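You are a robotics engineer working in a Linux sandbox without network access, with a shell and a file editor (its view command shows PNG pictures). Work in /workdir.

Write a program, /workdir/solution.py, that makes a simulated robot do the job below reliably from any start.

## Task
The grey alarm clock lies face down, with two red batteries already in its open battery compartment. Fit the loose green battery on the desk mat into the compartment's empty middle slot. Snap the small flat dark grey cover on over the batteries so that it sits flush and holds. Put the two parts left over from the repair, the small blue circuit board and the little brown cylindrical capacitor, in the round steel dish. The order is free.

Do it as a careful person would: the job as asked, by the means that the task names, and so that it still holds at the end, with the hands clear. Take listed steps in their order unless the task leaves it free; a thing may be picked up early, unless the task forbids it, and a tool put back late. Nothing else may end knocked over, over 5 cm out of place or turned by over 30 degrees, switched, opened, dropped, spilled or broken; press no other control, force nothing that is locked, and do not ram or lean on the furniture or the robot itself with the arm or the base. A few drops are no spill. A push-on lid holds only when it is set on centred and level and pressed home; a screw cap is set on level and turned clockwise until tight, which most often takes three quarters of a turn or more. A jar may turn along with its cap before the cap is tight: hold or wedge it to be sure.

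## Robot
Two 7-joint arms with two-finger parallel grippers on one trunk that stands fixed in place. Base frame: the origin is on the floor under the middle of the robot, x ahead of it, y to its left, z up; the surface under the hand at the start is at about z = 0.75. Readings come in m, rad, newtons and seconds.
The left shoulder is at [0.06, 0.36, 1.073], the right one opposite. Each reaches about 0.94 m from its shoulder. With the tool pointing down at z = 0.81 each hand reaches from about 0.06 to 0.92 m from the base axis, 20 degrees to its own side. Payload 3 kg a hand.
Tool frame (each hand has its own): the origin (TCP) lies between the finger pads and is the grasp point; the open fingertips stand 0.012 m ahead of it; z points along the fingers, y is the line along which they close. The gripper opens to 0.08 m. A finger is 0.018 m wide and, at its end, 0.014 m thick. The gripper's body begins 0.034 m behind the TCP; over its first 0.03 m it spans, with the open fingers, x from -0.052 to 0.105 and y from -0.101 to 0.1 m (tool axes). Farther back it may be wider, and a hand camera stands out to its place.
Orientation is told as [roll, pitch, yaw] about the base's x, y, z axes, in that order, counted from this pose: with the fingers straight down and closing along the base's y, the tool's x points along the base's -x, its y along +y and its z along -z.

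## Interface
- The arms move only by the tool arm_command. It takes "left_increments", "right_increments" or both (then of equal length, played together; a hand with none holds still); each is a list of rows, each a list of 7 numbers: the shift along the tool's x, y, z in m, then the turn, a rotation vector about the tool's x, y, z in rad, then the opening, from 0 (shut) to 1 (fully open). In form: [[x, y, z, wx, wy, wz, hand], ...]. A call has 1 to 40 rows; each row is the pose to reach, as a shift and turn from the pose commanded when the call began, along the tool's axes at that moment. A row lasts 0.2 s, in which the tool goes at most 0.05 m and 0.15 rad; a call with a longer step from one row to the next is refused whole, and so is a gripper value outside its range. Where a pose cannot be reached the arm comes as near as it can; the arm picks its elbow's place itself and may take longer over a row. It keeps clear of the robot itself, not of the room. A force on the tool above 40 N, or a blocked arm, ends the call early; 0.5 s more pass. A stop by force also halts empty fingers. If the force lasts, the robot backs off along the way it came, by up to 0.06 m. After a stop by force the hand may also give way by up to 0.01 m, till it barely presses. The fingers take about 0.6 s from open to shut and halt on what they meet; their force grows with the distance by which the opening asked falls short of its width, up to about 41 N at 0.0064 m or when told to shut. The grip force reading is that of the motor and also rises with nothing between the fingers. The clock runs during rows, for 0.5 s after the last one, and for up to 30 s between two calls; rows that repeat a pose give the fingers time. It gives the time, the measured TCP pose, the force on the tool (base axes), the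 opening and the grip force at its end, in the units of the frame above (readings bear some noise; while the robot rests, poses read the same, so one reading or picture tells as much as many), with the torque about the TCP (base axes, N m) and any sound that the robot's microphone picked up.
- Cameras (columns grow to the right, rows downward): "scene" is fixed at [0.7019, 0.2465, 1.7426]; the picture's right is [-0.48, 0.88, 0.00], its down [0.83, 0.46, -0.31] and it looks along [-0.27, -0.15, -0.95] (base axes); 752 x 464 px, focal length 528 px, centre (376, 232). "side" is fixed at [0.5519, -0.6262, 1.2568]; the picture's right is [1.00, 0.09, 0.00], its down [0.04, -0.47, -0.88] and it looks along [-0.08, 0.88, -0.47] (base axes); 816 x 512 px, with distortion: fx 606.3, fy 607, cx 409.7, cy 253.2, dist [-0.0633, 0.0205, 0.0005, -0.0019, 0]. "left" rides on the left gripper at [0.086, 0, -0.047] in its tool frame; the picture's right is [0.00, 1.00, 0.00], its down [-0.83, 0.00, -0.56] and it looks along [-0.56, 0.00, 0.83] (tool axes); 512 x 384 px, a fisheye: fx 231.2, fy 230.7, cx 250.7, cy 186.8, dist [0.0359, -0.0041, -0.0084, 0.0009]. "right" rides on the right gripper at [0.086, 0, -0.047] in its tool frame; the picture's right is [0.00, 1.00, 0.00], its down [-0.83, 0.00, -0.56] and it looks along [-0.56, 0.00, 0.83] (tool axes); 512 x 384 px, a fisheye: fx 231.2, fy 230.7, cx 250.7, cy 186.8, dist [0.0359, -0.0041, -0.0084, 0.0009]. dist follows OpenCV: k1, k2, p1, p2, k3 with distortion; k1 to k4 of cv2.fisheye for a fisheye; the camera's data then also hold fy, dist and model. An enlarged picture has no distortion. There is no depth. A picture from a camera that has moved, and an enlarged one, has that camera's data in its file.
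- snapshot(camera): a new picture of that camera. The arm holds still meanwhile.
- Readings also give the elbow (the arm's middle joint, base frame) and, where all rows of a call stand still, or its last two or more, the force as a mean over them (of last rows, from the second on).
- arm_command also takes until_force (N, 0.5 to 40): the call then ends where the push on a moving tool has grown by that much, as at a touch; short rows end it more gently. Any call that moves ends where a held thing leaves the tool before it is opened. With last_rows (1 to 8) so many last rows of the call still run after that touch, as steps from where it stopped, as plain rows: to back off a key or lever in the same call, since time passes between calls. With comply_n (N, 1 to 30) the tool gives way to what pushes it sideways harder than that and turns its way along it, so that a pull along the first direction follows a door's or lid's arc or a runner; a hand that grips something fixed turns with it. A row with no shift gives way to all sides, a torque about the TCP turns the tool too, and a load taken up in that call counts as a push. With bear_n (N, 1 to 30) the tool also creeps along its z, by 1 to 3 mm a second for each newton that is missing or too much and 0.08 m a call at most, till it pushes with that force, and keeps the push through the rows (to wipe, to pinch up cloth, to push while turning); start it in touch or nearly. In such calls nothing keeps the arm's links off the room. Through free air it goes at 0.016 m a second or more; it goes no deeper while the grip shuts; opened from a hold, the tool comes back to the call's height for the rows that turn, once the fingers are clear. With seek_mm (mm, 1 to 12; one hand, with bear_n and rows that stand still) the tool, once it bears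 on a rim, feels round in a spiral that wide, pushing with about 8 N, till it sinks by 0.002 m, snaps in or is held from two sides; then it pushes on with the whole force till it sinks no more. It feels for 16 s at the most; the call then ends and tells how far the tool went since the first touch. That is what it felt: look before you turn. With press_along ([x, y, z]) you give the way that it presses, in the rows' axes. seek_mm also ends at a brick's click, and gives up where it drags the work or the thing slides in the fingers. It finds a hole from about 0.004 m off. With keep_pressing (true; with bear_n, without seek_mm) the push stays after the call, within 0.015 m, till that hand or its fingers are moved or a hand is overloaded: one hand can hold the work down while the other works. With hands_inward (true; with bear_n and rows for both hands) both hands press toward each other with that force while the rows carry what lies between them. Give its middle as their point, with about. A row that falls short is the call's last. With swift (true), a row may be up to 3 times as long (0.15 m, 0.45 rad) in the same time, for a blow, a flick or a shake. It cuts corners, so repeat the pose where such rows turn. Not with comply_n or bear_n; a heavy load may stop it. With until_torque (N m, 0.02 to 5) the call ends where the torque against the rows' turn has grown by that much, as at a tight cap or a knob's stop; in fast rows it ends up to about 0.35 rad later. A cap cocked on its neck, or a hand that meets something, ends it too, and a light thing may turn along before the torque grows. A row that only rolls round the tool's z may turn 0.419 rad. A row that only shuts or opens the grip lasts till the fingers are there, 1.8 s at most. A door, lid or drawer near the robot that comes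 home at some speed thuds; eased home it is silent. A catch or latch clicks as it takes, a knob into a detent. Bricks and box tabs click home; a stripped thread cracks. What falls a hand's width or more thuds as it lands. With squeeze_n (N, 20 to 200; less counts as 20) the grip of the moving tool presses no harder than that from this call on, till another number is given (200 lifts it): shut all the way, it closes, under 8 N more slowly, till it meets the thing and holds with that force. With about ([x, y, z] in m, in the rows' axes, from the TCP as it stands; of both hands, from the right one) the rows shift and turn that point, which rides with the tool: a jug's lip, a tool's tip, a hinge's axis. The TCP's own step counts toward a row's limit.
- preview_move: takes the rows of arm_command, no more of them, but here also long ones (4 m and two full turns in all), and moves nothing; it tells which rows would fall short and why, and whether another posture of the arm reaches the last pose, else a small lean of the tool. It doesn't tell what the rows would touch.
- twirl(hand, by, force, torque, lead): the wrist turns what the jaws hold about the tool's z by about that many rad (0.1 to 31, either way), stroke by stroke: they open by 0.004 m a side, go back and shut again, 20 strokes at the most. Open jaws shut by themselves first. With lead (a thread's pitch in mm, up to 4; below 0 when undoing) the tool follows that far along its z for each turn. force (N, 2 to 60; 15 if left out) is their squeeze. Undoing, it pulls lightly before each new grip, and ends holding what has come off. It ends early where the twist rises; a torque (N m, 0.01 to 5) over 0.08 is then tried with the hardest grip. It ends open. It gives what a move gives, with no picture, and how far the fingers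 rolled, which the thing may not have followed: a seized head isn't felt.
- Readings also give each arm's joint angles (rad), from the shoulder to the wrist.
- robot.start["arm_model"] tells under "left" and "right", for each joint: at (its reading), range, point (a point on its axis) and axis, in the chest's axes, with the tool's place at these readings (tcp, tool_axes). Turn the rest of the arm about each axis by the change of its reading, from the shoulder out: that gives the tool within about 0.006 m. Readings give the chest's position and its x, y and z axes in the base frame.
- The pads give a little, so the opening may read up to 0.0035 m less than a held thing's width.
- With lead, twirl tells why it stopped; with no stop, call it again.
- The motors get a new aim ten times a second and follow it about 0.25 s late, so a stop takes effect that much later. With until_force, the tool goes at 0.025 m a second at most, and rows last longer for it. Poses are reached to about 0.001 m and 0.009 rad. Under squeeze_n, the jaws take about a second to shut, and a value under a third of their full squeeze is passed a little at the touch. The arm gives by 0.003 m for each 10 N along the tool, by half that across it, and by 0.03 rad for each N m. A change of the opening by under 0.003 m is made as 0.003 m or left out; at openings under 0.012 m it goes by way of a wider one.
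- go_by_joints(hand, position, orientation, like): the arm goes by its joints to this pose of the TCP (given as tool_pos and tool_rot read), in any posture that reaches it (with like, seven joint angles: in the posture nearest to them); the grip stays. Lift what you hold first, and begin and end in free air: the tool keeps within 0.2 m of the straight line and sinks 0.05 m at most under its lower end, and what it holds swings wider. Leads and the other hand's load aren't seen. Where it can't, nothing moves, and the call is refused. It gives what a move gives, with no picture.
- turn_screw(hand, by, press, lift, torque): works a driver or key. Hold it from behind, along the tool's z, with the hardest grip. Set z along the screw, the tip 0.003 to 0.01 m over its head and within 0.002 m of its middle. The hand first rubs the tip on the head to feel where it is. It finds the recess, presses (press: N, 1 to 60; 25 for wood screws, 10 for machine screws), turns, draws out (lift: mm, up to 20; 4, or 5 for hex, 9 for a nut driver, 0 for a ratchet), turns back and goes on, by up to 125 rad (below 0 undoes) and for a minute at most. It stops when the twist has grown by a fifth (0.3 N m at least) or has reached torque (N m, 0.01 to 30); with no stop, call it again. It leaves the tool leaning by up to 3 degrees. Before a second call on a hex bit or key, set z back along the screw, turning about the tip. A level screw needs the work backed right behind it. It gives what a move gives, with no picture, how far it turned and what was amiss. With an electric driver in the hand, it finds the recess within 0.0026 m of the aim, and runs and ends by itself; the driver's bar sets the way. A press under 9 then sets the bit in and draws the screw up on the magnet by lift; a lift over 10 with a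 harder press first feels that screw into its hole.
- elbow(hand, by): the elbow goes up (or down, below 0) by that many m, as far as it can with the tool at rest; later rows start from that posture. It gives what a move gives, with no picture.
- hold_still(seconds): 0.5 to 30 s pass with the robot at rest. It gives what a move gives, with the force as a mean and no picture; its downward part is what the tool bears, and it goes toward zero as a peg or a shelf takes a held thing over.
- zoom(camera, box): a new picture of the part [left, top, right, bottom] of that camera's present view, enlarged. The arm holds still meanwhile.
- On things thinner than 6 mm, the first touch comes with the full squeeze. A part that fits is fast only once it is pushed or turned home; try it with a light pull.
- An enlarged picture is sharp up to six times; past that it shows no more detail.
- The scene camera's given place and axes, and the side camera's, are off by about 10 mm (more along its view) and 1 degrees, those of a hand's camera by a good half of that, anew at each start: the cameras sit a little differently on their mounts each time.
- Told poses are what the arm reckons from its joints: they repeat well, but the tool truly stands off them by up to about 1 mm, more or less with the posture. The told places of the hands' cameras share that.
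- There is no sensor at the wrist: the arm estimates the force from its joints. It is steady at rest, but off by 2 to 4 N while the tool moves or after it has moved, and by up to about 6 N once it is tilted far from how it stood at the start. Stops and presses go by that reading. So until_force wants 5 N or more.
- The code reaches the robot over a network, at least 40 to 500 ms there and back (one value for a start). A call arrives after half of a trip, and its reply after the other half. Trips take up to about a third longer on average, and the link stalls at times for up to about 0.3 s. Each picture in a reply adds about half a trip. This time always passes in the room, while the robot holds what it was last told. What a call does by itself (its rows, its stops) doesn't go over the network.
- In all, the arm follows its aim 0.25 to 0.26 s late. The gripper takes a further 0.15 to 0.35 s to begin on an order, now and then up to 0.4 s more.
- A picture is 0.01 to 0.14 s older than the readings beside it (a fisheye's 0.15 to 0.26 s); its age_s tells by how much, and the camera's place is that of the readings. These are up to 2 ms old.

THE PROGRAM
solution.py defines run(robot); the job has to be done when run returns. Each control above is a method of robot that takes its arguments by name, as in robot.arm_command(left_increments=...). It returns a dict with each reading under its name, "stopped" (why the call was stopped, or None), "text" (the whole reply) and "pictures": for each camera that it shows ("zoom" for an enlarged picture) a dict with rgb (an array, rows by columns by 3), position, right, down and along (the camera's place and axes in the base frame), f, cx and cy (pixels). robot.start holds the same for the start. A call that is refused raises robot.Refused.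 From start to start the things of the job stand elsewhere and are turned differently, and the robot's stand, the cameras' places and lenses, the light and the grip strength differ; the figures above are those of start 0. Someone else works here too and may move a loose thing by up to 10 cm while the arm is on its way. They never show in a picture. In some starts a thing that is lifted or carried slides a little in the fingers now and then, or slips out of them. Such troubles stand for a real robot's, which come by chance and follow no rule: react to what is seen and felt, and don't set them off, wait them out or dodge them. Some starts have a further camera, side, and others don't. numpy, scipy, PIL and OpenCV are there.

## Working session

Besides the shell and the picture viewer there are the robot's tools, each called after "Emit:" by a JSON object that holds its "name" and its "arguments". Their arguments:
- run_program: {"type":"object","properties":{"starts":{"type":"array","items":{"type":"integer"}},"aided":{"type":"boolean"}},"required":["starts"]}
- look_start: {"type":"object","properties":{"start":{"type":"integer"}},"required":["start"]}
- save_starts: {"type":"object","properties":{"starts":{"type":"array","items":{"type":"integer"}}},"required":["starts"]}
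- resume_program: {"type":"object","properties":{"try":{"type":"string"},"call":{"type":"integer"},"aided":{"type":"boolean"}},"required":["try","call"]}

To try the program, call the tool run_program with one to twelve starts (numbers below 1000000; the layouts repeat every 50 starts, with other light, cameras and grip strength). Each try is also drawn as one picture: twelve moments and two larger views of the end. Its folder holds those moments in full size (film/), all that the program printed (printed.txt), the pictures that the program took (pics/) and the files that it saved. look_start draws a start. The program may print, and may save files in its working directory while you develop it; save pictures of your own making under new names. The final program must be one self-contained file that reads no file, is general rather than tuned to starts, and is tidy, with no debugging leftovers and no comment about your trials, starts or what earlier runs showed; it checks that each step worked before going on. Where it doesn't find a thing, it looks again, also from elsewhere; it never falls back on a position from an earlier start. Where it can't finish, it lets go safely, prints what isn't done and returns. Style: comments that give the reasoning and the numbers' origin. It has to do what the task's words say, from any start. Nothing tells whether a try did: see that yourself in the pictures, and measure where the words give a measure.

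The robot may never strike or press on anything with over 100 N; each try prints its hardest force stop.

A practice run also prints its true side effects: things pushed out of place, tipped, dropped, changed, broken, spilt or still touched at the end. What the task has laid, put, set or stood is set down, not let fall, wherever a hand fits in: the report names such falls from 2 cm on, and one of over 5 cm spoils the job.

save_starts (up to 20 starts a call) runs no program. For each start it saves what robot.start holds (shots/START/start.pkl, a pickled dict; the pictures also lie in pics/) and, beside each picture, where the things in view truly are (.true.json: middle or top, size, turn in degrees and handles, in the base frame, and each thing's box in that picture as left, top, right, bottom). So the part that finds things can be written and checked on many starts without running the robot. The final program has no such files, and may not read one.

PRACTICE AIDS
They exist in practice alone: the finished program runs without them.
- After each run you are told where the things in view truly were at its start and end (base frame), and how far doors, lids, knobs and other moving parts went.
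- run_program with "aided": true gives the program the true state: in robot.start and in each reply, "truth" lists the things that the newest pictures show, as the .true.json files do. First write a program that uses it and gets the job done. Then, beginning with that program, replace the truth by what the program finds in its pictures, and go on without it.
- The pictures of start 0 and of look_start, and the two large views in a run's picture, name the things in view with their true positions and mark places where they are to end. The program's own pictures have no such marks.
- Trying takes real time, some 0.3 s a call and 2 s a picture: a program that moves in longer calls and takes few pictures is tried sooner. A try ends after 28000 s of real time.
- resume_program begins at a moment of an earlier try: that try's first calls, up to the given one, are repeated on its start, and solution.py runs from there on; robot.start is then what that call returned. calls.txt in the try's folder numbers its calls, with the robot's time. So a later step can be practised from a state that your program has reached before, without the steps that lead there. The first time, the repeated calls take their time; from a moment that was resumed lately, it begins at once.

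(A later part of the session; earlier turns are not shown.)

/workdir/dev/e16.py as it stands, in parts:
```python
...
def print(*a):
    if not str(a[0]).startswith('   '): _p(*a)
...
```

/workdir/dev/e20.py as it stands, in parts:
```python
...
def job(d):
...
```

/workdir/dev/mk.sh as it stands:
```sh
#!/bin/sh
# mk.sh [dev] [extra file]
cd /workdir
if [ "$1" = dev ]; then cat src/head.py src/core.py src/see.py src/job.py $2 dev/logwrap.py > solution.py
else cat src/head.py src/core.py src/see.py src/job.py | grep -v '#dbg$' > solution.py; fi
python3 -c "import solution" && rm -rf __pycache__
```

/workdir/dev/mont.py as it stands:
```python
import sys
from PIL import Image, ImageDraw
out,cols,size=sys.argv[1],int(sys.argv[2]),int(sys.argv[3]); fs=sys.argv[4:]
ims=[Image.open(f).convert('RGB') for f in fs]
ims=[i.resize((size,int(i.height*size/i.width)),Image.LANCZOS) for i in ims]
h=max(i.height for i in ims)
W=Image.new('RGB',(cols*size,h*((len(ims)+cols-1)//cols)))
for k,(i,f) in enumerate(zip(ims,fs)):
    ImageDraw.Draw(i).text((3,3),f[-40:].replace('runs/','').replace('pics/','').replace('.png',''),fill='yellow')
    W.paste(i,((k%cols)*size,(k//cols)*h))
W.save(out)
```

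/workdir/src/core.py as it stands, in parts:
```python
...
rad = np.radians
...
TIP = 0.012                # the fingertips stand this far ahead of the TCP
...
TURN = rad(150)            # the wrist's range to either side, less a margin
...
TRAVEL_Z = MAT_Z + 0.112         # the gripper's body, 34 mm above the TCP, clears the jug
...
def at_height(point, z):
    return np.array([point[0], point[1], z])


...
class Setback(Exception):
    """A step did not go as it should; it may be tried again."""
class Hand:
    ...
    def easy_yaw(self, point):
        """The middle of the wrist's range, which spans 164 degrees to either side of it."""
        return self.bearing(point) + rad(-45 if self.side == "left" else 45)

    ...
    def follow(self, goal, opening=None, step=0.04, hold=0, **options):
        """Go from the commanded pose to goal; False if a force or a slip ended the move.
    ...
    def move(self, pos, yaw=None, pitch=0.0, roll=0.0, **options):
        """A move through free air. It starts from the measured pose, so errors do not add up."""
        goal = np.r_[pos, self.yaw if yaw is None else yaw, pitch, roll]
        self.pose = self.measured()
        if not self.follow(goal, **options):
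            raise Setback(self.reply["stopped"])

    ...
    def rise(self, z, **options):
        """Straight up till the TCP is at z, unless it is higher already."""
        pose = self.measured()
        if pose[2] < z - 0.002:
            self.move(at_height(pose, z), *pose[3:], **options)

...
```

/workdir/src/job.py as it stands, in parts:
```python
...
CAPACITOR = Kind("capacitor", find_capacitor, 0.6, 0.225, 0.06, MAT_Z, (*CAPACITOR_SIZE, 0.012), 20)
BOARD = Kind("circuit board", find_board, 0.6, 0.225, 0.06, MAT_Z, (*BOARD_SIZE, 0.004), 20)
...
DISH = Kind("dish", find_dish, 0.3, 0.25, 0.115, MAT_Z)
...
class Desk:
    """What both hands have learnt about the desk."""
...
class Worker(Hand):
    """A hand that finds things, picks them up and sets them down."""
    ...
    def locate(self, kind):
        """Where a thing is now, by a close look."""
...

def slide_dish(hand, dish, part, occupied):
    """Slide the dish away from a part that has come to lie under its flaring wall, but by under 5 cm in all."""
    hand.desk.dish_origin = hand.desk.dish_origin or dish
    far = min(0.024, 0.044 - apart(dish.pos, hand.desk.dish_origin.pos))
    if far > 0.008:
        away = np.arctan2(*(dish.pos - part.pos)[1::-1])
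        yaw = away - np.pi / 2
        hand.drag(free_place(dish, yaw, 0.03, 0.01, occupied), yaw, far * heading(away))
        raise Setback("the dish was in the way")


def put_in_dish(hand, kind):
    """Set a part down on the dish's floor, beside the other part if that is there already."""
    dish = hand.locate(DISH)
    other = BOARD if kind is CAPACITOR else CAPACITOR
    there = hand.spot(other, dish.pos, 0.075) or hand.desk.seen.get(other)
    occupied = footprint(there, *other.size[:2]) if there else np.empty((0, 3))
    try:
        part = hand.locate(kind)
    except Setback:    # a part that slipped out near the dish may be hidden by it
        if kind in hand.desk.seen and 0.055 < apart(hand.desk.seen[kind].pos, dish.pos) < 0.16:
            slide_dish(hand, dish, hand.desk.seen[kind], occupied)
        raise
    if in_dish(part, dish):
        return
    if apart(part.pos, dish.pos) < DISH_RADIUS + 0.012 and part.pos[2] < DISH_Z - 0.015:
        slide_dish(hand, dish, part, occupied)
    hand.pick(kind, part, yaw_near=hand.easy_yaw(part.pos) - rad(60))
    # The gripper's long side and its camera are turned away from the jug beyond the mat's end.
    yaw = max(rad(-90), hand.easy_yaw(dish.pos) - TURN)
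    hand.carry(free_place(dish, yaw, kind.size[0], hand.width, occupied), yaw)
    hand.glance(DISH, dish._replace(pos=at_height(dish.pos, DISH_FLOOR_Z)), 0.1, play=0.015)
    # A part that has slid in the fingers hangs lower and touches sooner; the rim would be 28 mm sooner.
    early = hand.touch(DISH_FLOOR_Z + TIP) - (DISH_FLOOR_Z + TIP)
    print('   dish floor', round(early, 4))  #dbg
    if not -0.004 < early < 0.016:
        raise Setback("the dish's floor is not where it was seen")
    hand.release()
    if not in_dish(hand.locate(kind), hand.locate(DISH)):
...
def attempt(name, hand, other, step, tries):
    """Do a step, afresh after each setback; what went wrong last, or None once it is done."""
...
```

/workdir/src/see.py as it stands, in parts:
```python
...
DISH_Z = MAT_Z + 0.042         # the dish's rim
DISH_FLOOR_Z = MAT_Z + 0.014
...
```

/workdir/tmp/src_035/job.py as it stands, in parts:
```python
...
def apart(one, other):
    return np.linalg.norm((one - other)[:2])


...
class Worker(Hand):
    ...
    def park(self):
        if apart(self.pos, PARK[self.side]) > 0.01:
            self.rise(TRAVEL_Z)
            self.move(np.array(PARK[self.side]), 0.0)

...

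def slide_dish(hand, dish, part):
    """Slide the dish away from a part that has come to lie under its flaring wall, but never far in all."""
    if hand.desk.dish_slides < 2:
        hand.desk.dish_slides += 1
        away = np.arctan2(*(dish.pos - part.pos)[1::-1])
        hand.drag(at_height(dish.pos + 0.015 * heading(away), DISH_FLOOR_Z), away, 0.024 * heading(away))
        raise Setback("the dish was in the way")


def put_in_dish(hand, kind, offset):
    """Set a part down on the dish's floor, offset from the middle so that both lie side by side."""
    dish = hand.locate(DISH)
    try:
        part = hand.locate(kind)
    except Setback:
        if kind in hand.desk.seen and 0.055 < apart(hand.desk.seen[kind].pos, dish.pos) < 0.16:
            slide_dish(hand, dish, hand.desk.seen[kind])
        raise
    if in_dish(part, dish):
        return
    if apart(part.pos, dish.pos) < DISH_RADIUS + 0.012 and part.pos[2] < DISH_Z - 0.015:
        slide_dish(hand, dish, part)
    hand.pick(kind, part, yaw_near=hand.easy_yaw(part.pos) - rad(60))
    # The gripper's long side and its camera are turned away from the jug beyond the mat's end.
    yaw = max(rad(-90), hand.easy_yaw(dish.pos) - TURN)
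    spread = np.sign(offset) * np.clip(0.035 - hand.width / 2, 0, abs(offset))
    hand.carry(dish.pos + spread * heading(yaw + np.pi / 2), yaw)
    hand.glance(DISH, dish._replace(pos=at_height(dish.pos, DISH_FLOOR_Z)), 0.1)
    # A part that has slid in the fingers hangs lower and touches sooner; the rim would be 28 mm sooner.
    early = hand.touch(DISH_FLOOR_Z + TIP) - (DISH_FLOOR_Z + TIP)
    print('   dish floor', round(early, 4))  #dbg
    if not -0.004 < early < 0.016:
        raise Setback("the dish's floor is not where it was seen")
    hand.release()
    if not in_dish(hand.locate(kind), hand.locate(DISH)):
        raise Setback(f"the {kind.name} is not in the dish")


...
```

```bash
cd /workdir && python3 dev/endcheck.py 053; for d in runs/053_*; do echo -n "$d: "; awk '{ if ($4=="zoom") { if (n>3) printf "%d(%d) ", $1, n; n=0 } else n++ }' $d/calls.txt; echo; done
```

```text
runs/053_start3100: 45(11) 52(6) 77(9) 86(8) 138(9) 154(15) 168(13) 187(18) 197(9) 209(4) 216(6) 227(10) 246(18) 
runs/053_start3105: 33(4) 43(9) 58(4) 66(7) 74(7) 117(4) 127(9) 143(15) 156(12) 178(21) 187(8) 201(6) 212(10) 220(7) 239(18) 
runs/053_start3110: 36(6) 44(7) 73(4) 84(10) 91(6) 106(4) 117(10) 125(7) 169(6) 176(6) 185(8) 203(17) 228(24) 236(7) 255(7) 263(7) 278(14) 
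runs/053_start3115: 50(6) 57(6) 73(5) 83(9) 90(6) 142(9) 159(16) 172(12) 190(17) 199(8) 212(5) 220(7) 234(13) 249(14) 
runs/053_start3120: 36(6) 45(8) 65(8) 73(7) 94(7) 101(6) 164(7) 176(11) 192(15) 217(24) 225(7) 244(7) 253(8) 272(18) 
runs/053_start3125: 59(12) 67(7) 86(7) 94(7) 101(6) 151(7) 162(10) 176(13) 197(20) 206(8) 225(7) 234(8) 250(15) 
runs/053_start3130: 40(6) 47(6) 70(8) 77(6) 130(12) 140(9) 155(14) 174(18) 182(7) 200(6) 208(7) 224(15) 
runs/053_start3135: 47(4) 59(11) 66(6) 88(8) 95(6) 144(8) 156(11) 169(12) 187(17) 195(7) 207(4) 217(9) 233(9) 247(13) 269(17) 
runs/053_start3140: 42(7) 49(6) 72(7) 79(6) 132(10) 144(11) 157(12) 184(26) 193(8) 211(6) 220(8) 242(21) 
runs/053_start3145: 41(7) 48(6) 64(5) 75(10) 83(7) 132(6) 142(9) 155(12) 177(21) 185(7) 206(9) 228(17) 248(6) 262(13) 278(15) 
```

View /workdir/tmp/end.png

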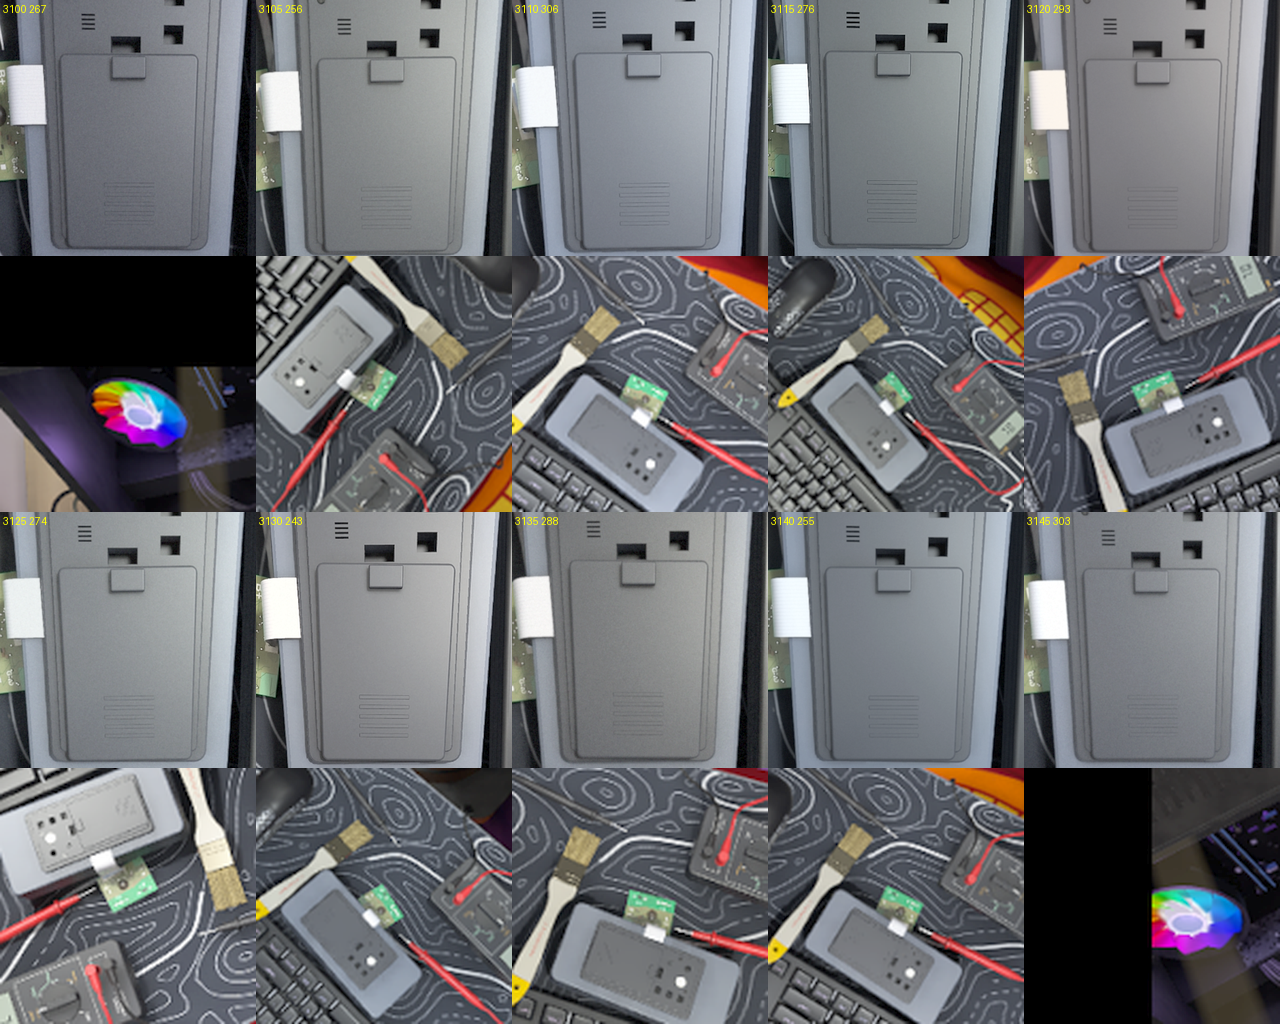

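```bash
cd /workdir && python3 dev/mont.py tmp/e2.png 2 640 $(ls runs/053_start3100/film/*.png | tail -1) $(ls runs/053_start3145/film/*.png | tail -1); cat dev/logwrap.py; grep -a -n -i "40 N\|41 N\|force of\|above" runs/046_start2048/log.txt | head -5 | cut -c1-400; grep -a -l "stopped in.*4[0-9].* N" runs/04*/log.txt
```

```text
_run = run
def run(robot):
    import traceback, time, inspect, builtins
    np.set_printoptions(suppress=True, precision=4, linewidth=200)
    F = open('log.txt', 'w'); T = {}; S = dict(n=0, pics=0, inhand={}, t=0, slot=None, ev=[])
    def log(*a): builtins.print(*a, file=F); F.flush()
    globals()['print'] = lambda *a: log(f'[{S["n"]}]', *a)
    names = {'small battery': 'bat', 'capacitor': 'cap', 'salvaged circuit board': 'pcb', 'battery cover': 'cov', 'steel parts dish': 'dish', 'alarm clock': 'clock'}
    def merge(r, where):
        for t in r.get('truth', []):
            if t['name'] == 'centre clock battery slot': S['slot'] = np.array(t['top']), rad(t['yaw'])
        for t in r.get('truth', []):
            if t['name'] not in names: continue
            n = names[t['name']]; p = np.array(t['centre']); held = None
            if n == 'bat' and S['slot'] is not None:
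                d = p - S['slot'][0]
                if abs(d @ heading(S['slot'][1])) < 0.008 and 0.007 < abs(d @ heading(S['slot'][1] + np.pi / 2)) < 0.016 and 0.78 < p[2] < 0.7865: continue
            if 'left_tool_pos' not in r:
                T.setdefault(n, t); continue
            for side in ('left', 'right'):
                if r[side + '_gripper_force'] > 8 and r[side + '_width'] > 0.003:
                    ro = r[side + '_tool_rot']; A = tool_axes(ro[2], ro[1], ro[0]); loc = A.T @ (p - r[side + '_tool_pos'])
                    if abs(loc[0]) < 0.025 and -0.005 < loc[2] < 0.0175 and abs(loc[1]) < 0.01 and n not in ('dish', 'clock'):
                        held = np.r_[loc * 1000, np.degrees(wrap(rad(t['yaw']) - ro[2], 0, np.pi)), t['tilt'], np.degrees(ro[1]), r[side + '_width'] * 1000]
            if held is not None:
                old = S['inhand'].get(n)
                slid = old is not None and (np.abs(old[:3] - held[:3]).max() > 1.6 or abs(old[3] - held[3]) > 2.5)
                log(f'    [{S["n"]}] t{S["t"]:.1f} {"SLID" if slid else "held"} {n}', np.round(held, 1), t['centre'], t['foot_top_z'], where)
                if old is None or slid: S['inhand'][n] = held
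                T[n] = t
            else:
                S['inhand'].pop(n, None)
                far = np.linalg.norm(np.array(T.setdefault(n, t)['centre']) - p)
                if far > 0.0025:
                    log(f'    [{S["n"]}] t{S["t"]:.1f} {"JUMP" if far > 0.012 else "now"} {n}', t['centre'], t['yaw'], t['tilt'], t['foot_top_z'], 'from', T[n]['centre'], where); T[n] = t
    class Px:
        start = robot.start
        Refused = robot.Refused
        def __getattr__(s, k):
            def f(**kw):
                r = getattr(robot, k)(**kw); S['n'] += 1; S['pics'] += k == 'zoom'; S['t'] = r.get('t', S['t'])
                fr = inspect.currentframe(); st = []
                while fr: st.append(fr.f_code.co_name); fr = fr.f_back
                where = '<'.join(x for x in st[1:9] if x not in ('order', 'follow', 'run', '<lambda>', '<module>', 'move'))
                if k == 'zoom': log(f'      [{S["n"]}] pic {S["pics"]}', where, np.round(r['pictures']['zoom']['position'], 3))
                else:
                    side = kw.get('hand') or ('left' if 'left_increments' in kw else 'right')
                    log(f'      [{S["n"]}] mv', where, side, r[side + '_tool_pos'], np.round(np.degrees(r[side + '_tool_rot']), 1), 'w', r[side + '_width'], 'gf', r[side + '_gripper_force'], 'F', r[side + '_ft_force'], 'stop' if r['stopped'] else '', 'J', np.round(r[side + '_joint angles'], 2).tolist(), 'E', r[side + '_elbow'])
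                merge(r, where)
                odd = [l[:260] for l in r['text'].split('\n') if k != 'zoom' and not l.startswith(('left', 'right', 't:', 'chest', 'truth')) and 'changed by as much' not in l and 'stops so far' not in l]
                if odd: log(f'    [{S["n"]}] ODD', where, odd)
                return r
            return f
    merge(robot.start, 'start'); t0 = time.process_time()
    try: _run(Px())
    except Exception: log(traceback.format_exc()); builtins.print('CRASH')
    log('calls', S['n'], 'pics', S['pics'], 't', S['t'], 'cpu', round(time.process_time() - t0))
39:    [34] ODD touch<pick<put_in_dish<attempt ['stopped in row 8 (right hand): the force on the tool passed its limit at 40 N (the readings are from after the stop); the commanded pose is now the measured one']
runs/042_start2030/log.txt
runs/042_start2031/log.txt
runs/045_start2041/log.txt
runs/046_start2048/log.txt
```

View /workdir/tmp/e2.png

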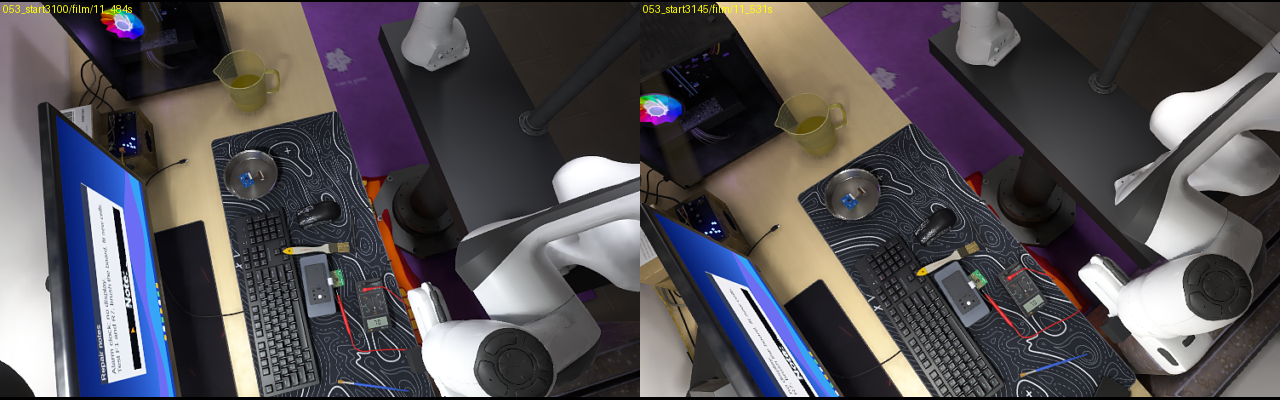

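```bash
cd /workdir && sed -n 30,48p runs/046_start2048/log.txt | cut -c1-230; for f in 042_start2030 042_start2031 045_start2041; do grep -a -B2 -A2 "passed its limit" runs/$f/log.txt | cut -c1-230 | head -7; echo; done; for s in 3105 3130 3145; do echo $s; awk '{printf "%s:%s%s ", $1, $2, ($4=="zoom"?"z":"")}' runs/053_start$s/calls.txt | cut -c1-1300 | tr ' ' '\n' | sed -n 26,90p | tr '\n' ' '; echo; done
```

```text
      [28] pic 12 picture<obstacles<pick<put_in_dish<attempt [ 0.412 -0.208  0.979]
[28]    grasp circuit board [ 0.4194 -0.2574  0.755 ] turn 0 open 0.038 True room 0.0433 floor 0.753
      [29] mv pick<put_in_dish<attempt right [0.4193, -0.2582, 0.8645] [0.  0.1 5.9] w 0.0378 gf 0.1 F [0.3, 0.4, 2.3]  J [0.12, -0.07, 0.17, 2.81, 0.03, 0.4, 0.15] E [0.118, -0.339, 1.3939]
      [30] mv settle<pick<put_in_dish<attempt right [0.4191, -0.2569, 0.8162] [0.  0.2 6.4] w 0.0378 gf 0.0 F [-1.5, 1.3, 1.1]  J [0.11, 0.11, 0.15, 2.79, -0.07, 0.24, 0.22] E [0.1749, -0.3349, 1.378]
      [31] mv settle<pick<put_in_dish<attempt right [0.4193, -0.2571, 0.8159] [0.  0.2 6.4] w 0.0378 gf 0.0 F [-1.4, 1.0, 0.7]  J [0.11, 0.11, 0.15, 2.8, -0.07, 0.24, 0.22] E [0.1749, -0.3349, 1.378]
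      [32] pic 13 picture<glance<pick<put_in_dish<attempt [ 0.335 -0.267  0.865]
[32]    glance circuit board (array([4.3, 0.2, 0. ]), np.float64(0.0), 0.94)
      [33] mv touch<pick<put_in_dish<attempt right [0.4197, -0.2574, 0.7765] [0.  0.2 6.4] w 0.0378 gf 0.1 F [-1.8, 1.2, 1.6]  J [0.17, 0.27, 0.07, 2.76, -0.16, 0.12, 0.28] E [0.2199, -0.327, 1.3561]
      [34] mv touch<pick<put_in_dish<attempt right [0.4199, -0.2575, 0.7657] [0.  0.2 6.4] w 0.0378 gf 0.0 F [-0.3, -0.9, 3.2] stop J [0.18, 0.31, 0.05, 2.75, -0.17, 0.08, 0.29] E [0.231, -0.324, 1.3491]
    [34] ODD touch<pick<put_in_dish<attempt ['stopped in row 8 (right hand): the force on the tool passed its limit at 40 N (the readings are from after the stop); the commanded pose is now the measured one']
[34]    touch 0.7537
      [35] mv pick<put_in_dish<attempt right [0.4198, -0.2575, 0.7657] [0.  0.2 6.4] w 0.0378 gf 0.1 F [-0.2, -0.7, 2.7]  J [0.18, 0.31, 0.05, 2.75, -0.17, 0.09, 0.29] E [0.231, -0.324, 1.3491]
      [36] mv pick<put_in_dish<attempt right [0.4198, -0.2575, 0.7657] [0.  0.2 6.4] w 0.031 gf 17.2 F [-0.3, -0.6, 2.3]  J [0.18, 0.31, 0.05, 2.75, -0.17, 0.09, 0.29] E [0.231, -0.324, 1.3491]
    [36] t47.6 held pcb [ 0.7  0.6  8.7 -0.4  0.   0.2 31. ] [0.419, -0.257, 0.757] [0.753, 0.761] pick<put_in_dish<attempt
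      [37] mv rise<pick<put_in_dish<attempt right [0.4188, -0.2578, 0.8163] [0.  0.  6.4] w 0.031 gf 17.5 F [-0.7, 0.6, 0.6]  J [0.1, 0.11, 0.16, 2.8, -0.07, 0.23, 0.22] E [0.1739, -0.3351, 1.3779]
    [37] t48.9 held pcb [ 0.8 -0.1  8.3 -0.4  0.   0.  31. ] [0.418, -0.258, 0.808] [0.804, 0.812] rise<pick<put_in_dish<attempt
      [38] mv settle<carry<put_in_dish<attempt right [0.6413, -0.178, 0.8173] [  0.1   0.1 -87.1] w 0.031 gf 17.3 F [-0.4, 0.9, 0.4]  J [0.44, 0.57, -0.14, 1.99, 0.13, 0.6, 1.73] E [0.2799, -0.2681, 1.2961]
    [38] t51.9 held pcb [ 1.  -0.3  8.3  0.1  0.   0.1 31. ] [0.641, -0.177, 0.809] [0.805, 0.812] settle<carry<put_in_dish<attempt
      [39] mv settle<carry<put_in_dish<attempt right [0.6414, -0.1791, 0.8174] [  0.1   0.1 -87.1] w 0.031 gf 17.5 F [-1.7, 0.1, -0.2]  J [0.44, 0.56, -0.14, 1.99, 0.13, 0.6, 1.73] E [0.28, -0.2689, 1.2961]
      [235] mv bear<press_cover<fit_cover<attempt left [0.6091, 0.2332, 0.8067] [-0.3 -0.6 -3.9] w 0.0 gf 0.6 F [0.7, -1.4, 7.0] stop J [0.15, 0.49, 0.07, 2.17, -0.06, 0.48, 0.2] E [0.2782, 0.321, 1.3129]
    [235] t347.4 now bat [0.609, 0.231, 0.784] -94.0 2 [0.779, 0.789] from [0.606, 0.231, 0.784] bear<press_cover<fit_cover<attempt
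    [235] ODD bear<press_cover<fit_cover<attempt ['stopped in row 2 (left hand): the force on the tool passed its limit at 41 N (the readings are from after the stop); the commanded pose is now the measured one']
[235]    snap  44 [ 0.7 -1.4  7. ] 0.796 0.7947
      [236] mv rise<press_cover<fit_cover<attempt left [0.6088, 0.2333, 0.8104] [-0.3 -0.7 -4. ] w 0.0 gf 0.1 F [1.7, -1.4, -0.7]  J [0.15, 0.48, 0.07, 2.17, -0.06, 0.48, 0.2] E [0.275, 0.321, 1.3161]

      [253] mv bear<press_cover<fit_cover<attempt left [0.6095, 0.1749, 0.8059] [-0.2 -0.6 -4.8] w 0.0009 gf 0.1 F [-3.1, -0.6, 7.7] stop J [0.26, 0.52, 0.06, 2.1, -0.07, 0.5, 0.28] E [0.2799, 0.2969, 1.3062]
    [253] t403.1 now cov [0.61, 0.175, 0.794] -95.0 0 [0.792, 0.796] from [0.607, 0.177, 0.795] bear<press_cover<fit_cover<attempt
    [253] ODD bear<press_cover<fit_cover<attempt ['stopped in row 2 (left hand): the force on the tool passed its limit at 41 N (the readings are from after the stop); the commanded pose is now the measured one']
[253]    snap  44 [-3.1 -0.6  7.7] 0.7951 0.7939
      [254] mv rise<press_cover<fit_cover<attempt left [0.6089, 0.1746, 0.811] [-0.2 -0.7 -4.9] w 0.0 gf 0.1 F [-0.6, 0.2, 0.6]  J [0.26, 0.51, 0.07, 2.11, -0.06, 0.51, 0.28] E [0.277, 0.2981, 1.309]

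      [243] mv bear<press_cover<fit_cover<fit_cover<attempt left [0.555, 0.2719, 0.8052] [ 0.  -1.  -4.1] w 0.0 gf 31.1 F [-0.2, 2.6, 37.5]  J [0.22, 0.38, -0.04, 2.39, 0.04, 0.36, 0.08] E [0.2489, 0.321, 1.3361]
      [244] mv bear<press_cover<fit_cover<fit_cover<attempt left [0.5556, 0.2722, 0.8057] [ 0.  -0.9 -4.1] w 0.0 gf 0.1 F [2.0, 0.0, 3.3] stop J [0.22, 0.38, -0.04, 2.38, 0.04, 0.37, 0.08] E [0.2488, 0.3212, 1.337]
    [244] ODD bear<press_cover<fit_cover<fit_cover<attempt ['stopped in row 2 (left hand): the force on the tool passed its limit at 40 N (the readings are from after the stop); the commanded pose is now the measured one']
[244]    snap  41 [2.  0.  3.3] 0.7936 0.7937
      [245] mv rise<press_cover<fit_cover<fit_cover<attempt left [0.5556, 0.2722, 0.811] [ 0.  -1.  -4.1] w 0.0 gf 0.0 F [0.4, -0.2, -2.6]  J [0.22, 0.36, -0.04, 2.39, 0.03, 0.37, 0.08] E [0.245, 0.3221, 1.34]

3105
26:37.4z 27:38.8 28:38.9z 29:40.9 30:41.9 31:42.8 32:43.6 33:43.8z 34:48.7 35:50.7 36:51.6 37:53.2 38:54.5 39:58.4 40:59.2 41:60.3 42:63.6 43:63.8z 44:67.5 45:67.7z 46:71.5 47:71.7z 48:76.2 49:76.3z 50:77.6 51:77.8z 52:79.1 53:79.3z 54:81.2 55:82.3 56:83.2 57:84.1 58:84.3z 59:89.1 60:91.4 61:92.3 62:93.6 63:94.9 64:99.5 65:101.2 66:101.4z 67:106.2 68:107.5 69:109.4 70:110.9 71:112.1 72:116.8 73:118.7 74:118.8z 75:122.5 76:122.7z 77:125.1 78:125.2z 79:127.0 80:127.2z 81:131.4 82:133.7 83:133.9z 84:136.5 85:136.6z 86:139.3 87:139.5z 88:144.8 89:145.7 90:145.9z 
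3130
26:34.7 27:34.8z 28:36.0 29:36.1z 30:37.9 31:38.9 32:39.7 33:39.8z 34:44.5 35:46.8 36:47.6 37:49.0 38:50.2 39:53.4 40:53.5z 41:58.4 42:60.2 43:61.6 44:62.6 45:67.2 46:69.0 47:69.1z 48:73.5 49:73.6z 50:74.8 51:74.8z 52:78.8 53:78.9z 54:80.0 55:80.1z 56:81.4 57:81.5z 58:83.3 59:84.4 60:85.2 61:85.3z 62:90.0 63:92.3 64:93.1 65:94.5 66:95.8 67:100.2 68:101.0 69:101.8 70:101.8z 71:106.9 72:108.7 73:110.1 74:111.1 75:115.7 76:117.5 77:117.6z 78:121.9 79:122.0z 80:124.1 81:124.2z 82:126.0 83:126.1z 84:129.5 85:131.6 86:131.7z 87:134.0 88:134.1z 89:136.6 90:136.7z 
3145
26:42.3 27:42.6z 28:44.3 29:44.7z 30:46.9 31:48.2 32:49.2 33:49.5z 34:54.5 35:57.0 36:58.0 37:60.1 38:61.5 39:64.3 40:65.3 41:65.7z 42:71.1 43:72.2 44:74.0 45:75.2 46:80.0 47:82.0 48:82.3z 49:87.0 50:87.3z 51:88.8 52:89.1z 53:94.1 54:94.4z 55:95.8 56:96.1z 57:97.7 58:98.1z 59:100.2 60:101.5 61:102.5 62:103.6 63:104.6 64:105.0z 65:110.1 66:112.3 67:113.3 68:114.9 69:116.4 70:121.2 71:122.8 72:123.8 73:124.8 74:125.9 75:126.2z 76:131.2 77:132.5 78:134.8 79:136.4 80:137.7 81:142.8 82:144.9 83:145.2z 84:149.5 85:149.8z 86:152.3 87:152.7z 88:154.7 89:155.0z 90:158.7 
```

```bash
cd /workdir && cat > solution.py <<'EOF'
def run(robot):
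    s = robot.start
    print(s.get("stopped"), s["right_tool_pos"], s["right_ft_force"], s["right_joint angles"])
EOF
```

```text
(no output)
```

Emit:
{"name": "resume_program", "arguments": {"try": "053_start3105", "call": 35}}

```text
start 3105: the program ran to its end; ended at 51 s after 0 calls; force stops 1, the hardest at 40 N; side effects: none; picture: runs/054_start3105/film.png
truly, at the start (base frame, m): small battery middle [0.439, -0.155, 0.758], turned 112.0 degrees; centre clock battery slot top [0.603, 0.175, 0.779], turned -95.0 degrees; alarm clock middle [0.605, 0.196, 0.772], turned -95.0 degrees; salvaged circuit board middle [0.434, -0.247, 0.757], turned -160.0 degrees; steel parts dish middle [0.682, -0.206, 0.774], turned -171.0 degrees; capacitor middle [0.564, -0.062, 0.759], turned -77.0 degrees; space key middle [0.667, 0.275, 0.782], slid to -0.0 (shut 0.0, open 0.004); m key middle [0.685, 0.239, 0.782], slid to -0.0 (shut 0.0, open 0.004); n key middle [0.686, 0.258, 0.782], slid to -0.0 (shut 0.0, open 0.004); second alt key middle [0.665, 0.204, 0.782], slid to -0.0 (shut 0.0, open 0.004); comma key middle [0.685, 0.22, 0.782], slid to -0.0 (shut 0.0, open 0.004); b key middle [0.686, 0.277, 0.782], slid to -0.0 (shut 0.0, open 0.004); period key middle [0.684, 0.201, 0.782], slid to -0.0 (shut 0.0, open 0.004); j key middle [0.704, 0.248, 0.782], slid to -0.0 (shut 0.0, open 0.004); k key middle [0.704, 0.229, 0.782], slid to -0.0 (shut 0.0, open 0.004); v key middle [0.687, 0.296, 0.782], slid to -0.0 (shut 0.0, open 0.004)
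truly, at the end (base frame, m): small battery middle [0.439, -0.155, 0.758], turned 112.0 degrees; centre clock battery slot top [0.603, 0.175, 0.779], turned -95.0 degrees; alarm clock middle [0.605, 0.196, 0.772], turned -95.0 degrees; salvaged circuit board middle [0.434, -0.247, 0.757], turned -160.0 degrees; steel parts dish middle [0.682, -0.206, 0.774], turned -171.0 degrees; capacitor middle [0.564, -0.062, 0.759], turned -77.0 degrees; plastic jug middle [0.634, -0.413, 0.818], turned -10.0 degrees; computer mouse middle [0.547, 0.011, 0.773], turned -91.0 degrees; menu mouse button middle [0.585, -0.006, 0.775], slid to -0.0 (shut 0.0, open 0.001); scroll wheel middle [0.581, 0.01, 0.777], turned to -0.0 degrees (shut 0.0, open 360.0); back thumb button middle [0.55, 0.04, 0.774], slid to -0.0 (shut 0.0, open 0.001); fine brush middle [0.536, 0.455, 0.756], turned -22.0 degrees; main mouse button middle [0.586, 0.026, 0.775], slid to -0.0 (shut 0.0, open 0.001); phone charger middle [0.497, 0.689, 0.818], turned -90.0 degrees; forward thumb button middle [0.566, 0.04, 0.774], slid to -0.0 (shut 0.0, open 0.001); phone power button middle [0.548, 0.57, 0.759], slid to -0.0 (shut 0.0, open 0.001)
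truly, parts that move: space key slides from 0 (shut) to 4 (open) mm: -0 at the start, -0 to -0 on the way, -0 at the end; m key slides from 0 (shut) to 4 (open) mm: -0 at the start, -0 to -0 on the way, -0 at the end; n key slides from 0 (shut) to 4 (open) mm: -0 at the start, -0 to -0 on the way, -0 at the end; second alt key slides from 0 (shut) to 4 (open) mm: -0 at the start, -0 to -0 on the way, -0 at the end; comma key slides from 0 (shut) to 4 (open) mm: -0 at the start, -0 to -0 on the way, -0 at the end; b key slides from 0 (shut) to 4 (open) mm: -0 at the start, -0 to -0 on the way, -0 at the end; period key slides from 0 (shut) to 4 (open) mm: -0 at the start, -0 to -0 on the way, -0 at the end; j key slides from 0 (shut) to 4 (open) mm: -0 at the start, -0 to -0 on the way, -0 at the end
stopped in row 7 (right hand): the force on the tool passed its limit at 40 N (the readings are from after the stop); the commanded pose is now the measured one [0.4347, -0.2461, 0.7656] [1.1, -0.3, -0.5] [0.204, 0.33, 0.052, 2.702, -0.166, 0.112, 0.075]
```

Emit:
{"name": "resume_program", "arguments": {"try": "053_start3130", "call": 35}}

```text
start 3130: the program ran to its end; ended at 47 s after 0 calls; force stops 0; side effects: desk mat is still touched; picture: runs/055_start3130/film.png
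truly, at the start (base frame, m): small battery middle [0.511, -0.053, 0.758], turned 26.0 degrees; centre clock battery slot top [0.603, 0.225, 0.779], turned -95.0 degrees; alarm clock middle [0.605, 0.246, 0.772], turned -95.0 degrees; salvaged circuit board middle [0.489, -0.152, 0.757], turned -166.0 degrees; steel parts dish middle [0.68, -0.1, 0.774], turned -90.0 degrees; capacitor middle [0.561, -0.021, 0.759], turned -112.0 degrees; test lead plug middle [0.486, 0.29, 0.787], turned -5.0 degrees; range dial middle [0.481, 0.325, 0.783], turned to 135.0 degrees (shut 0.0, open 270.0); test lead plug middle [0.485, 0.276, 0.787], turned -5.0 degrees; ribbon cable middle [0.567, 0.246, 0.777], its own corners [[0.564, 0.254, 0.762], [0.564, 0.237, 0.762], [0.577, 0.237, 0.788], [0.578, 0.254, 0.788]], 53% lying open; space key middle [0.667, 0.325, 0.782], slid to -0.0 (shut 0.0, open 0.004); small battery middle [0.591, 0.227, 0.785], turned -92.0 degrees; test probe middle [0.557, 0.321, 0.759], turned -88.0 degrees; multimeter middle [0.481, 0.329, 0.766], turned -5.0 degrees; alt key middle [0.669, 0.397, 0.782], slid to -0.0 (shut 0.0, open 0.004); small battery middle [0.614, 0.224, 0.785], turned -92.0 degrees
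truly, at the end (base frame, m): small battery middle [0.511, -0.053, 0.758], turned 26.0 degrees; centre clock battery slot top [0.603, 0.225, 0.779], turned -95.0 degrees; alarm clock middle [0.605, 0.246, 0.772], turned -95.0 degrees; salvaged circuit board middle [0.489, -0.152, 0.757], turned -166.0 degrees; steel parts dish middle [0.68, -0.1, 0.774], turned -90.0 degrees; capacitor middle [0.561, -0.021, 0.759], turned -112.0 degrees; menu mouse button middle [0.585, 0.044, 0.775], slid to -0.0 (shut 0.0, open 0.001); computer mouse middle [0.547, 0.061, 0.773], turned -91.0 degrees; scroll wheel middle [0.581, 0.06, 0.777], turned to -0.0 degrees (shut 0.0, open 360.0); main mouse button middle [0.586, 0.076, 0.775], slid to -0.0 (shut 0.0, open 0.001); keypad enter key middle [0.668, 0.037, 0.782], slid to -0.0 (shut 0.0, open 0.004); keypad period key middle [0.659, 0.056, 0.782], slid to -0.0 (shut 0.0, open 0.004); plastic jug middle [0.634, -0.363, 0.818], turned -10.0 degrees; keypad three key middle [0.678, 0.056, 0.782], slid to -0.0 (shut 0.0, open 0.004); keypad plus key middle [0.706, 0.036, 0.782], slid to -0.0 (shut 0.0, open 0.004); keypad zero key middle [0.66, 0.085, 0.782], slid to -0.0 (shut 0.0, open 0.004)
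truly, parts that move: range dial turns from 0 (shut) to 270 (open) degrees: 135 at the start, 135 to 135 on the way, 135 at the end; space key slides from 0 (shut) to 4 (open) mm: -0 at the start, -0 to -0 on the way, -0 at the end; alt key slides from 0 (shut) to 4 (open) mm: -0 at the start, -0 to -0 on the way, -0 at the end; ctrl key slides from 0 (shut) to 4 (open) mm: -0 at the start, -0 to -0 on the way, -0 at the end; menu mouse button slides from 0 (shut) to 1 (open) mm: -0 at the start, -0 to -0 on the way, -0 at the end; keypad enter key slides from 0 (shut) to 4 (open) mm: -0 at the start, -0 to -0 on the way, -0 at the end; scroll wheel turns from 0 (shut) to 360 (open) degrees: -0 at the start, -0 to -0 on the way, -0 at the end; monitor power button slides from 0 (shut) to 2 (open) mm: -0 at the start, -0 to -0 on the way, -0 at the end
stopped in row 8 (right hand): the force on the tool changed by as much as was asked; the commanded pose now lies on the row's line, as far along as the tool got [0.4883, -0.1507, 0.7652] [0.2, -0.4, -0.6] [0.363, 0.449, 0.072, 2.435, -0.124, 0.265, 0.3]
```

Emit:
{"name": "resume_program", "arguments": {"try": "053_start3145", "call": 35}}

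```text
start 3145: the program ran to its end; ended at 57 s after 0 calls; force stops 0; side effects: desk mat is still touched; picture: runs/056_start3145/film.png
truly, at the start (base frame, m): small battery middle [0.498, -0.059, 0.758], turned -155.0 degrees; centre clock battery slot top [0.603, 0.225, 0.779], turned -95.0 degrees; alarm clock middle [0.605, 0.246, 0.772], turned -95.0 degrees; salvaged circuit board middle [0.42, -0.162, 0.757], turned 156.0 degrees; steel parts dish middle [0.673, -0.138, 0.774], turned -45.0 degrees; capacitor middle [0.422, -0.073, 0.759], turned -78.0 degrees; test lead plug middle [0.486, 0.29, 0.787], turned -5.0 degrees; test lead plug middle [0.485, 0.277, 0.787], turned -5.0 degrees; small battery middle [0.591, 0.227, 0.785], turned -92.0 degrees; ribbon cable middle [0.567, 0.246, 0.777], its own corners [[0.564, 0.254, 0.762], [0.564, 0.237, 0.762], [0.577, 0.238, 0.788], [0.578, 0.255, 0.788]], 53% lying open; range dial middle [0.481, 0.325, 0.783], turned to 135.0 degrees (shut 0.0, open 270.0); small battery middle [0.614, 0.225, 0.785], turned -92.0 degrees; space key middle [0.667, 0.325, 0.782], slid to -0.0 (shut 0.0, open 0.004); second alt key middle [0.665, 0.254, 0.782], slid to -0.0 (shut 0.0, open 0.004); n key middle [0.686, 0.308, 0.782], slid to -0.0 (shut 0.0, open 0.004); test probe middle [0.557, 0.321, 0.759], turned -88.0 degrees
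truly, at the end (base frame, m): small battery middle [0.498, -0.059, 0.758], turned -155.0 degrees; centre clock battery slot top [0.603, 0.225, 0.779], turned -95.0 degrees; alarm clock middle [0.605, 0.246, 0.772], turned -95.0 degrees; salvaged circuit board middle [0.42, -0.162, 0.757], turned 156.0 degrees; steel parts dish middle [0.673, -0.138, 0.774], turned -45.0 degrees; capacitor middle [0.422, -0.073, 0.759], turned -78.0 degrees; computer mouse middle [0.547, 0.061, 0.773], turned -91.0 degrees; menu mouse button middle [0.585, 0.044, 0.775], slid to -0.0 (shut 0.0, open 0.001); scroll wheel middle [0.581, 0.06, 0.777], turned to -0.0 degrees (shut 0.0, open 360.0); back thumb button middle [0.55, 0.09, 0.774], slid to -0.0 (shut 0.0, open 0.001); main mouse button middle [0.586, 0.076, 0.775], slid to -0.0 (shut 0.0, open 0.001); plastic jug middle [0.634, -0.363, 0.818], turned -10.0 degrees; test probe middle [0.473, 0.151, 0.759], turned 79.0 degrees; fine brush middle [0.536, 0.505, 0.756], turned -22.0 degrees; range dial middle [0.481, 0.325, 0.783], turned to 135.0 degrees (shut 0.0, open 270.0); keypad enter key middle [0.668, 0.037, 0.782], slid to -0.0 (shut 0.0, open 0.004)
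truly, parts that move: range dial turns from 0 (shut) to 270 (open) degrees: 135 at the start, 135 to 135 on the way, 135 at the end; space key slides from 0 (shut) to 4 (open) mm: -0 at the start, -0 to -0 on the way, -0 at the end; second alt key slides from 0 (shut) to 4 (open) mm: -0 at the start, -0 to -0 on the way, -0 at the end; n key slides from 0 (shut) to 4 (open) mm: -0 at the start, -0 to -0 on the way, -0 at the end; monitor power button slides from 0 (shut) to 2 (open) mm: -0 at the start, -0 to -0 on the way, -0 at the end; keypad enter key slides from 0 (shut) to 4 (open) mm: -0 at the start, -0 to -0 on the way, -0 at the end; keypad plus key slides from 0 (shut) to 4 (open) mm: -0 at the start, -0 to -0 on the way, -0 at the end; keypad period key slides from 0 (shut) to 4 (open) mm: -0 at the start, -0 to -0 on the way, -0 at the end
stopped in row 8 (right hand): the force on the tool changed by as much as was asked; the commanded pose now lies on the row's line, as far along as the tool got [0.4196, -0.1617, 0.7656] [1.3, 2.1, -0.4] [0.405, 0.354, 0.065, 2.644, -0.154, 0.145, 1.04]
```

```bash
cd /workdir && cp tmp/sol_052.py solution.py && md5sum solution.py
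```

```text
10209963d25733ca0cde1df7f4631781  solution.py
```

```bash
cd /workdir && cp -r src tmp/src_052 && python3 - <<'EOF'
import re
p='src/job.py'
s=open(p).read()
a=s.index("def slide_dish("); b=s.index("def put_in_dish(")
print(s[a:b])
new='''def dish_yaw(hand, dish):
    """The yaw at which the gripper's long side and its camera point away from the jug beyond the mat's end."""
    return max(rad(-90), hand.easy_yaw(dish.pos) - TURN)


def slide_dish(hand, dish, part):
    """Slide the dish away from a part that has come to lie under its flaring wall, but by under 5 cm in all.

    The shut fingers push the far wall from inside, half way up and so above the other part. There the wall
    is 64 mm from the middle, and their edge meets it with the TCP at about 50 mm.
    """
    hand.desk.dish_origin = hand.desk.dish_origin or dish
    far = min(0.022, 0.042 - apart(dish.pos, hand.desk.dish_origin.pos))
    if far < 0.008:
        return
    away = at_height(dish.pos - part.pos, 0.0) / apart(dish.pos, part.pos)
    middle = at_height(dish.pos, (DISH_FLOOR_Z + DISH_Z) / 2 + TIP)
    hand.rise(TRAVEL_Z)
    hand.move(at_height(middle + 0.035 * away, TRAVEL_Z), dish_yaw(hand, dish), opening=0.0, hold=3)
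    for out in (0.035, 0.05 + far, 0.04 + far):    # down, push, and back off the wall
        if not hand.follow(np.r_[middle + out * away, hand.yaw, 0, 0], step=0.003, until_force=8):
            break
    raise Setback("the dish was in the way")


'''
s=s[:a]+new+s[b:]
s=s.replace("slide_dish(hand, dish, hand.desk.seen[kind], occupied)","slide_dish(hand, dish, hand.desk.seen[kind])")
s=s.replace("slide_dish(hand, dish, part, occupied)","slide_dish(hand, dish, part)")
old='''    # The gripper's long side and its camera are turned away from the jug beyond the mat's end.
    yaw = max(rad(-90), hand.easy_yaw(dish.pos) - TURN)
'''
assert old in s
s=s.replace(old,"    yaw = dish_yaw(hand, dish)\n")
open(p,'w').write(s)
a=s.index("def put_in_dish("); print(s[a:a+2200])
EOF
cat > dev/x_slide.py <<'EOF'

def run(robot):
    desk = Desk()
    left, right = Worker(robot, "left", desk), Worker(robot, "right", desk)
    print(attempt("b", right, left, lambda hand: put_in_dish(hand, BOARD), 4))
    hand = right
    for _ in range(8):
        if _ == 0: cap = hand.locate(CAPACITOR)
        dish = hand.locate(DISH)
        far = apart(cap.pos, dish.pos) - 0.066
        print('SETBACK hook', dish.pos, far)
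        if far < 0.009: break
        desk.dish_origin = dish._replace(pos=dish.pos + [0.042 - min(far, 0.022), 0, 0])
        with suppress(Setback):
            slide_dish(hand, dish, cap._replace(pos=2 * dish.pos - cap.pos))
        hand.rise(TRAVEL_Z)
    desk.dish_origin = None
    print('SETBACK hook done', far)
    for _ in range(2):
        print('Not done', attempt("c", right, left, lambda hand: put_in_dish(hand, CAPACITOR), 4))
    right.park()
EOF
dev/mk.sh dev dev/x_slide.py; cat dev/s.sh
```

```text
def slide_dish(hand, dish, part, occupied):
    """Slide the dish away from a part that has come to lie under its flaring wall, but by under 5 cm in all."""
    hand.desk.dish_origin = hand.desk.dish_origin or dish
    far = min(0.024, 0.044 - apart(dish.pos, hand.desk.dish_origin.pos))
    if far > 0.008:
        away = np.arctan2(*(dish.pos - part.pos)[1::-1])
        yaw = away - np.pi / 2
        hand.drag(free_place(dish, yaw, 0.03, 0.01, occupied), yaw, far * heading(away))
        raise Setback("the dish was in the way")



def put_in_dish(hand, kind):
    """Set a part down on the dish's floor, beside the other part if that is there already."""
    dish = hand.locate(DISH)
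    other = BOARD if kind is CAPACITOR else CAPACITOR
    there = hand.spot(other, dish.pos, 0.075) or hand.desk.seen.get(other)
    occupied = footprint(there, *other.size[:2]) if there else np.empty((0, 3))
    try:
        part = hand.locate(kind)
    except Setback:    # a part that slipped out near the dish may be hidden by it
        if kind in hand.desk.seen and 0.055 < apart(hand.desk.seen[kind].pos, dish.pos) < 0.16:
            slide_dish(hand, dish, hand.desk.seen[kind])
        raise
    if in_dish(part, dish):
        return
    if apart(part.pos, dish.pos) < DISH_RADIUS + 0.012 and part.pos[2] < DISH_Z - 0.015:
        slide_dish(hand, dish, part)
    hand.pick(kind, part, yaw_near=hand.easy_yaw(part.pos) - rad(60))
    yaw = dish_yaw(hand, dish)
    hand.carry(free_place(dish, yaw, kind.size[0], hand.width, occupied), yaw)
    hand.glance(DISH, dish._replace(pos=at_height(dish.pos, DISH_FLOOR_Z)), 0.1, play=0.015)
    # A part that has slid in the fingers hangs lower and touches sooner; the rim would be 28 mm sooner.
    early = hand.touch(DISH_FLOOR_Z + TIP) - (DISH_FLOOR_Z + TIP)
    print('   dish floor', round(early, 4))  #dbg
    if not -0.004 < early < 0.016:
        raise Setback("the dish's floor is not where it was seen")
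    hand.release()
    if not in_dish(hand.locate(kind), hand.locate(DISH)):
        raise Setback(f"the {kind.name} is not in the dish")


# ---------------------------------------------------------------------------------------------------------- The battery

def along(slot, distance, z):
    """A point on the middle slot's axis, this far from its middle toward the spring."""
    return at_height(slot.pos + distance * heading(slot.yaw), z)


def approach_slot(hand, slot, yaw):
    """Carry the load to just short of the compartment, which the camera then sees past it; where it is now."""
    hand.carry(slot.pos + 0.062 * heading(yaw), yaw)
    return hand.glance(COMPARTMENT, slot, 0.042, play=0.004)


def put_battery_aside(hand):
    """Set the battery down where the lo
#!/bin/sh
# s.sh NNN : the notable lines of each start
for d in /workdir/runs/$1_start*; do echo "== $(basename $d) pinches $(grep -ac '\] *press ' $d/log.txt) $(tail -1 $d/log.txt)"
grep -a "SETBACK\|JUMP\|SLID\|Not done\|Traceback\| under \| drag " $d/log.txt | grep -av "JUMP \(pcb\|cap\|bat\|cov\).*release\|JUMP.*set_opening<release" | sed 's/<attempt//; s/<_run_code.*//; s/^ *//' | cut -c1-${2:-150}
grep -a "\] *snap\|\] *after\|\] *cover " $d/log.txt | tail -3 | sed 's/np.float64//g' | cut -c1-110 | tr '\n' ' '; echo; done
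```

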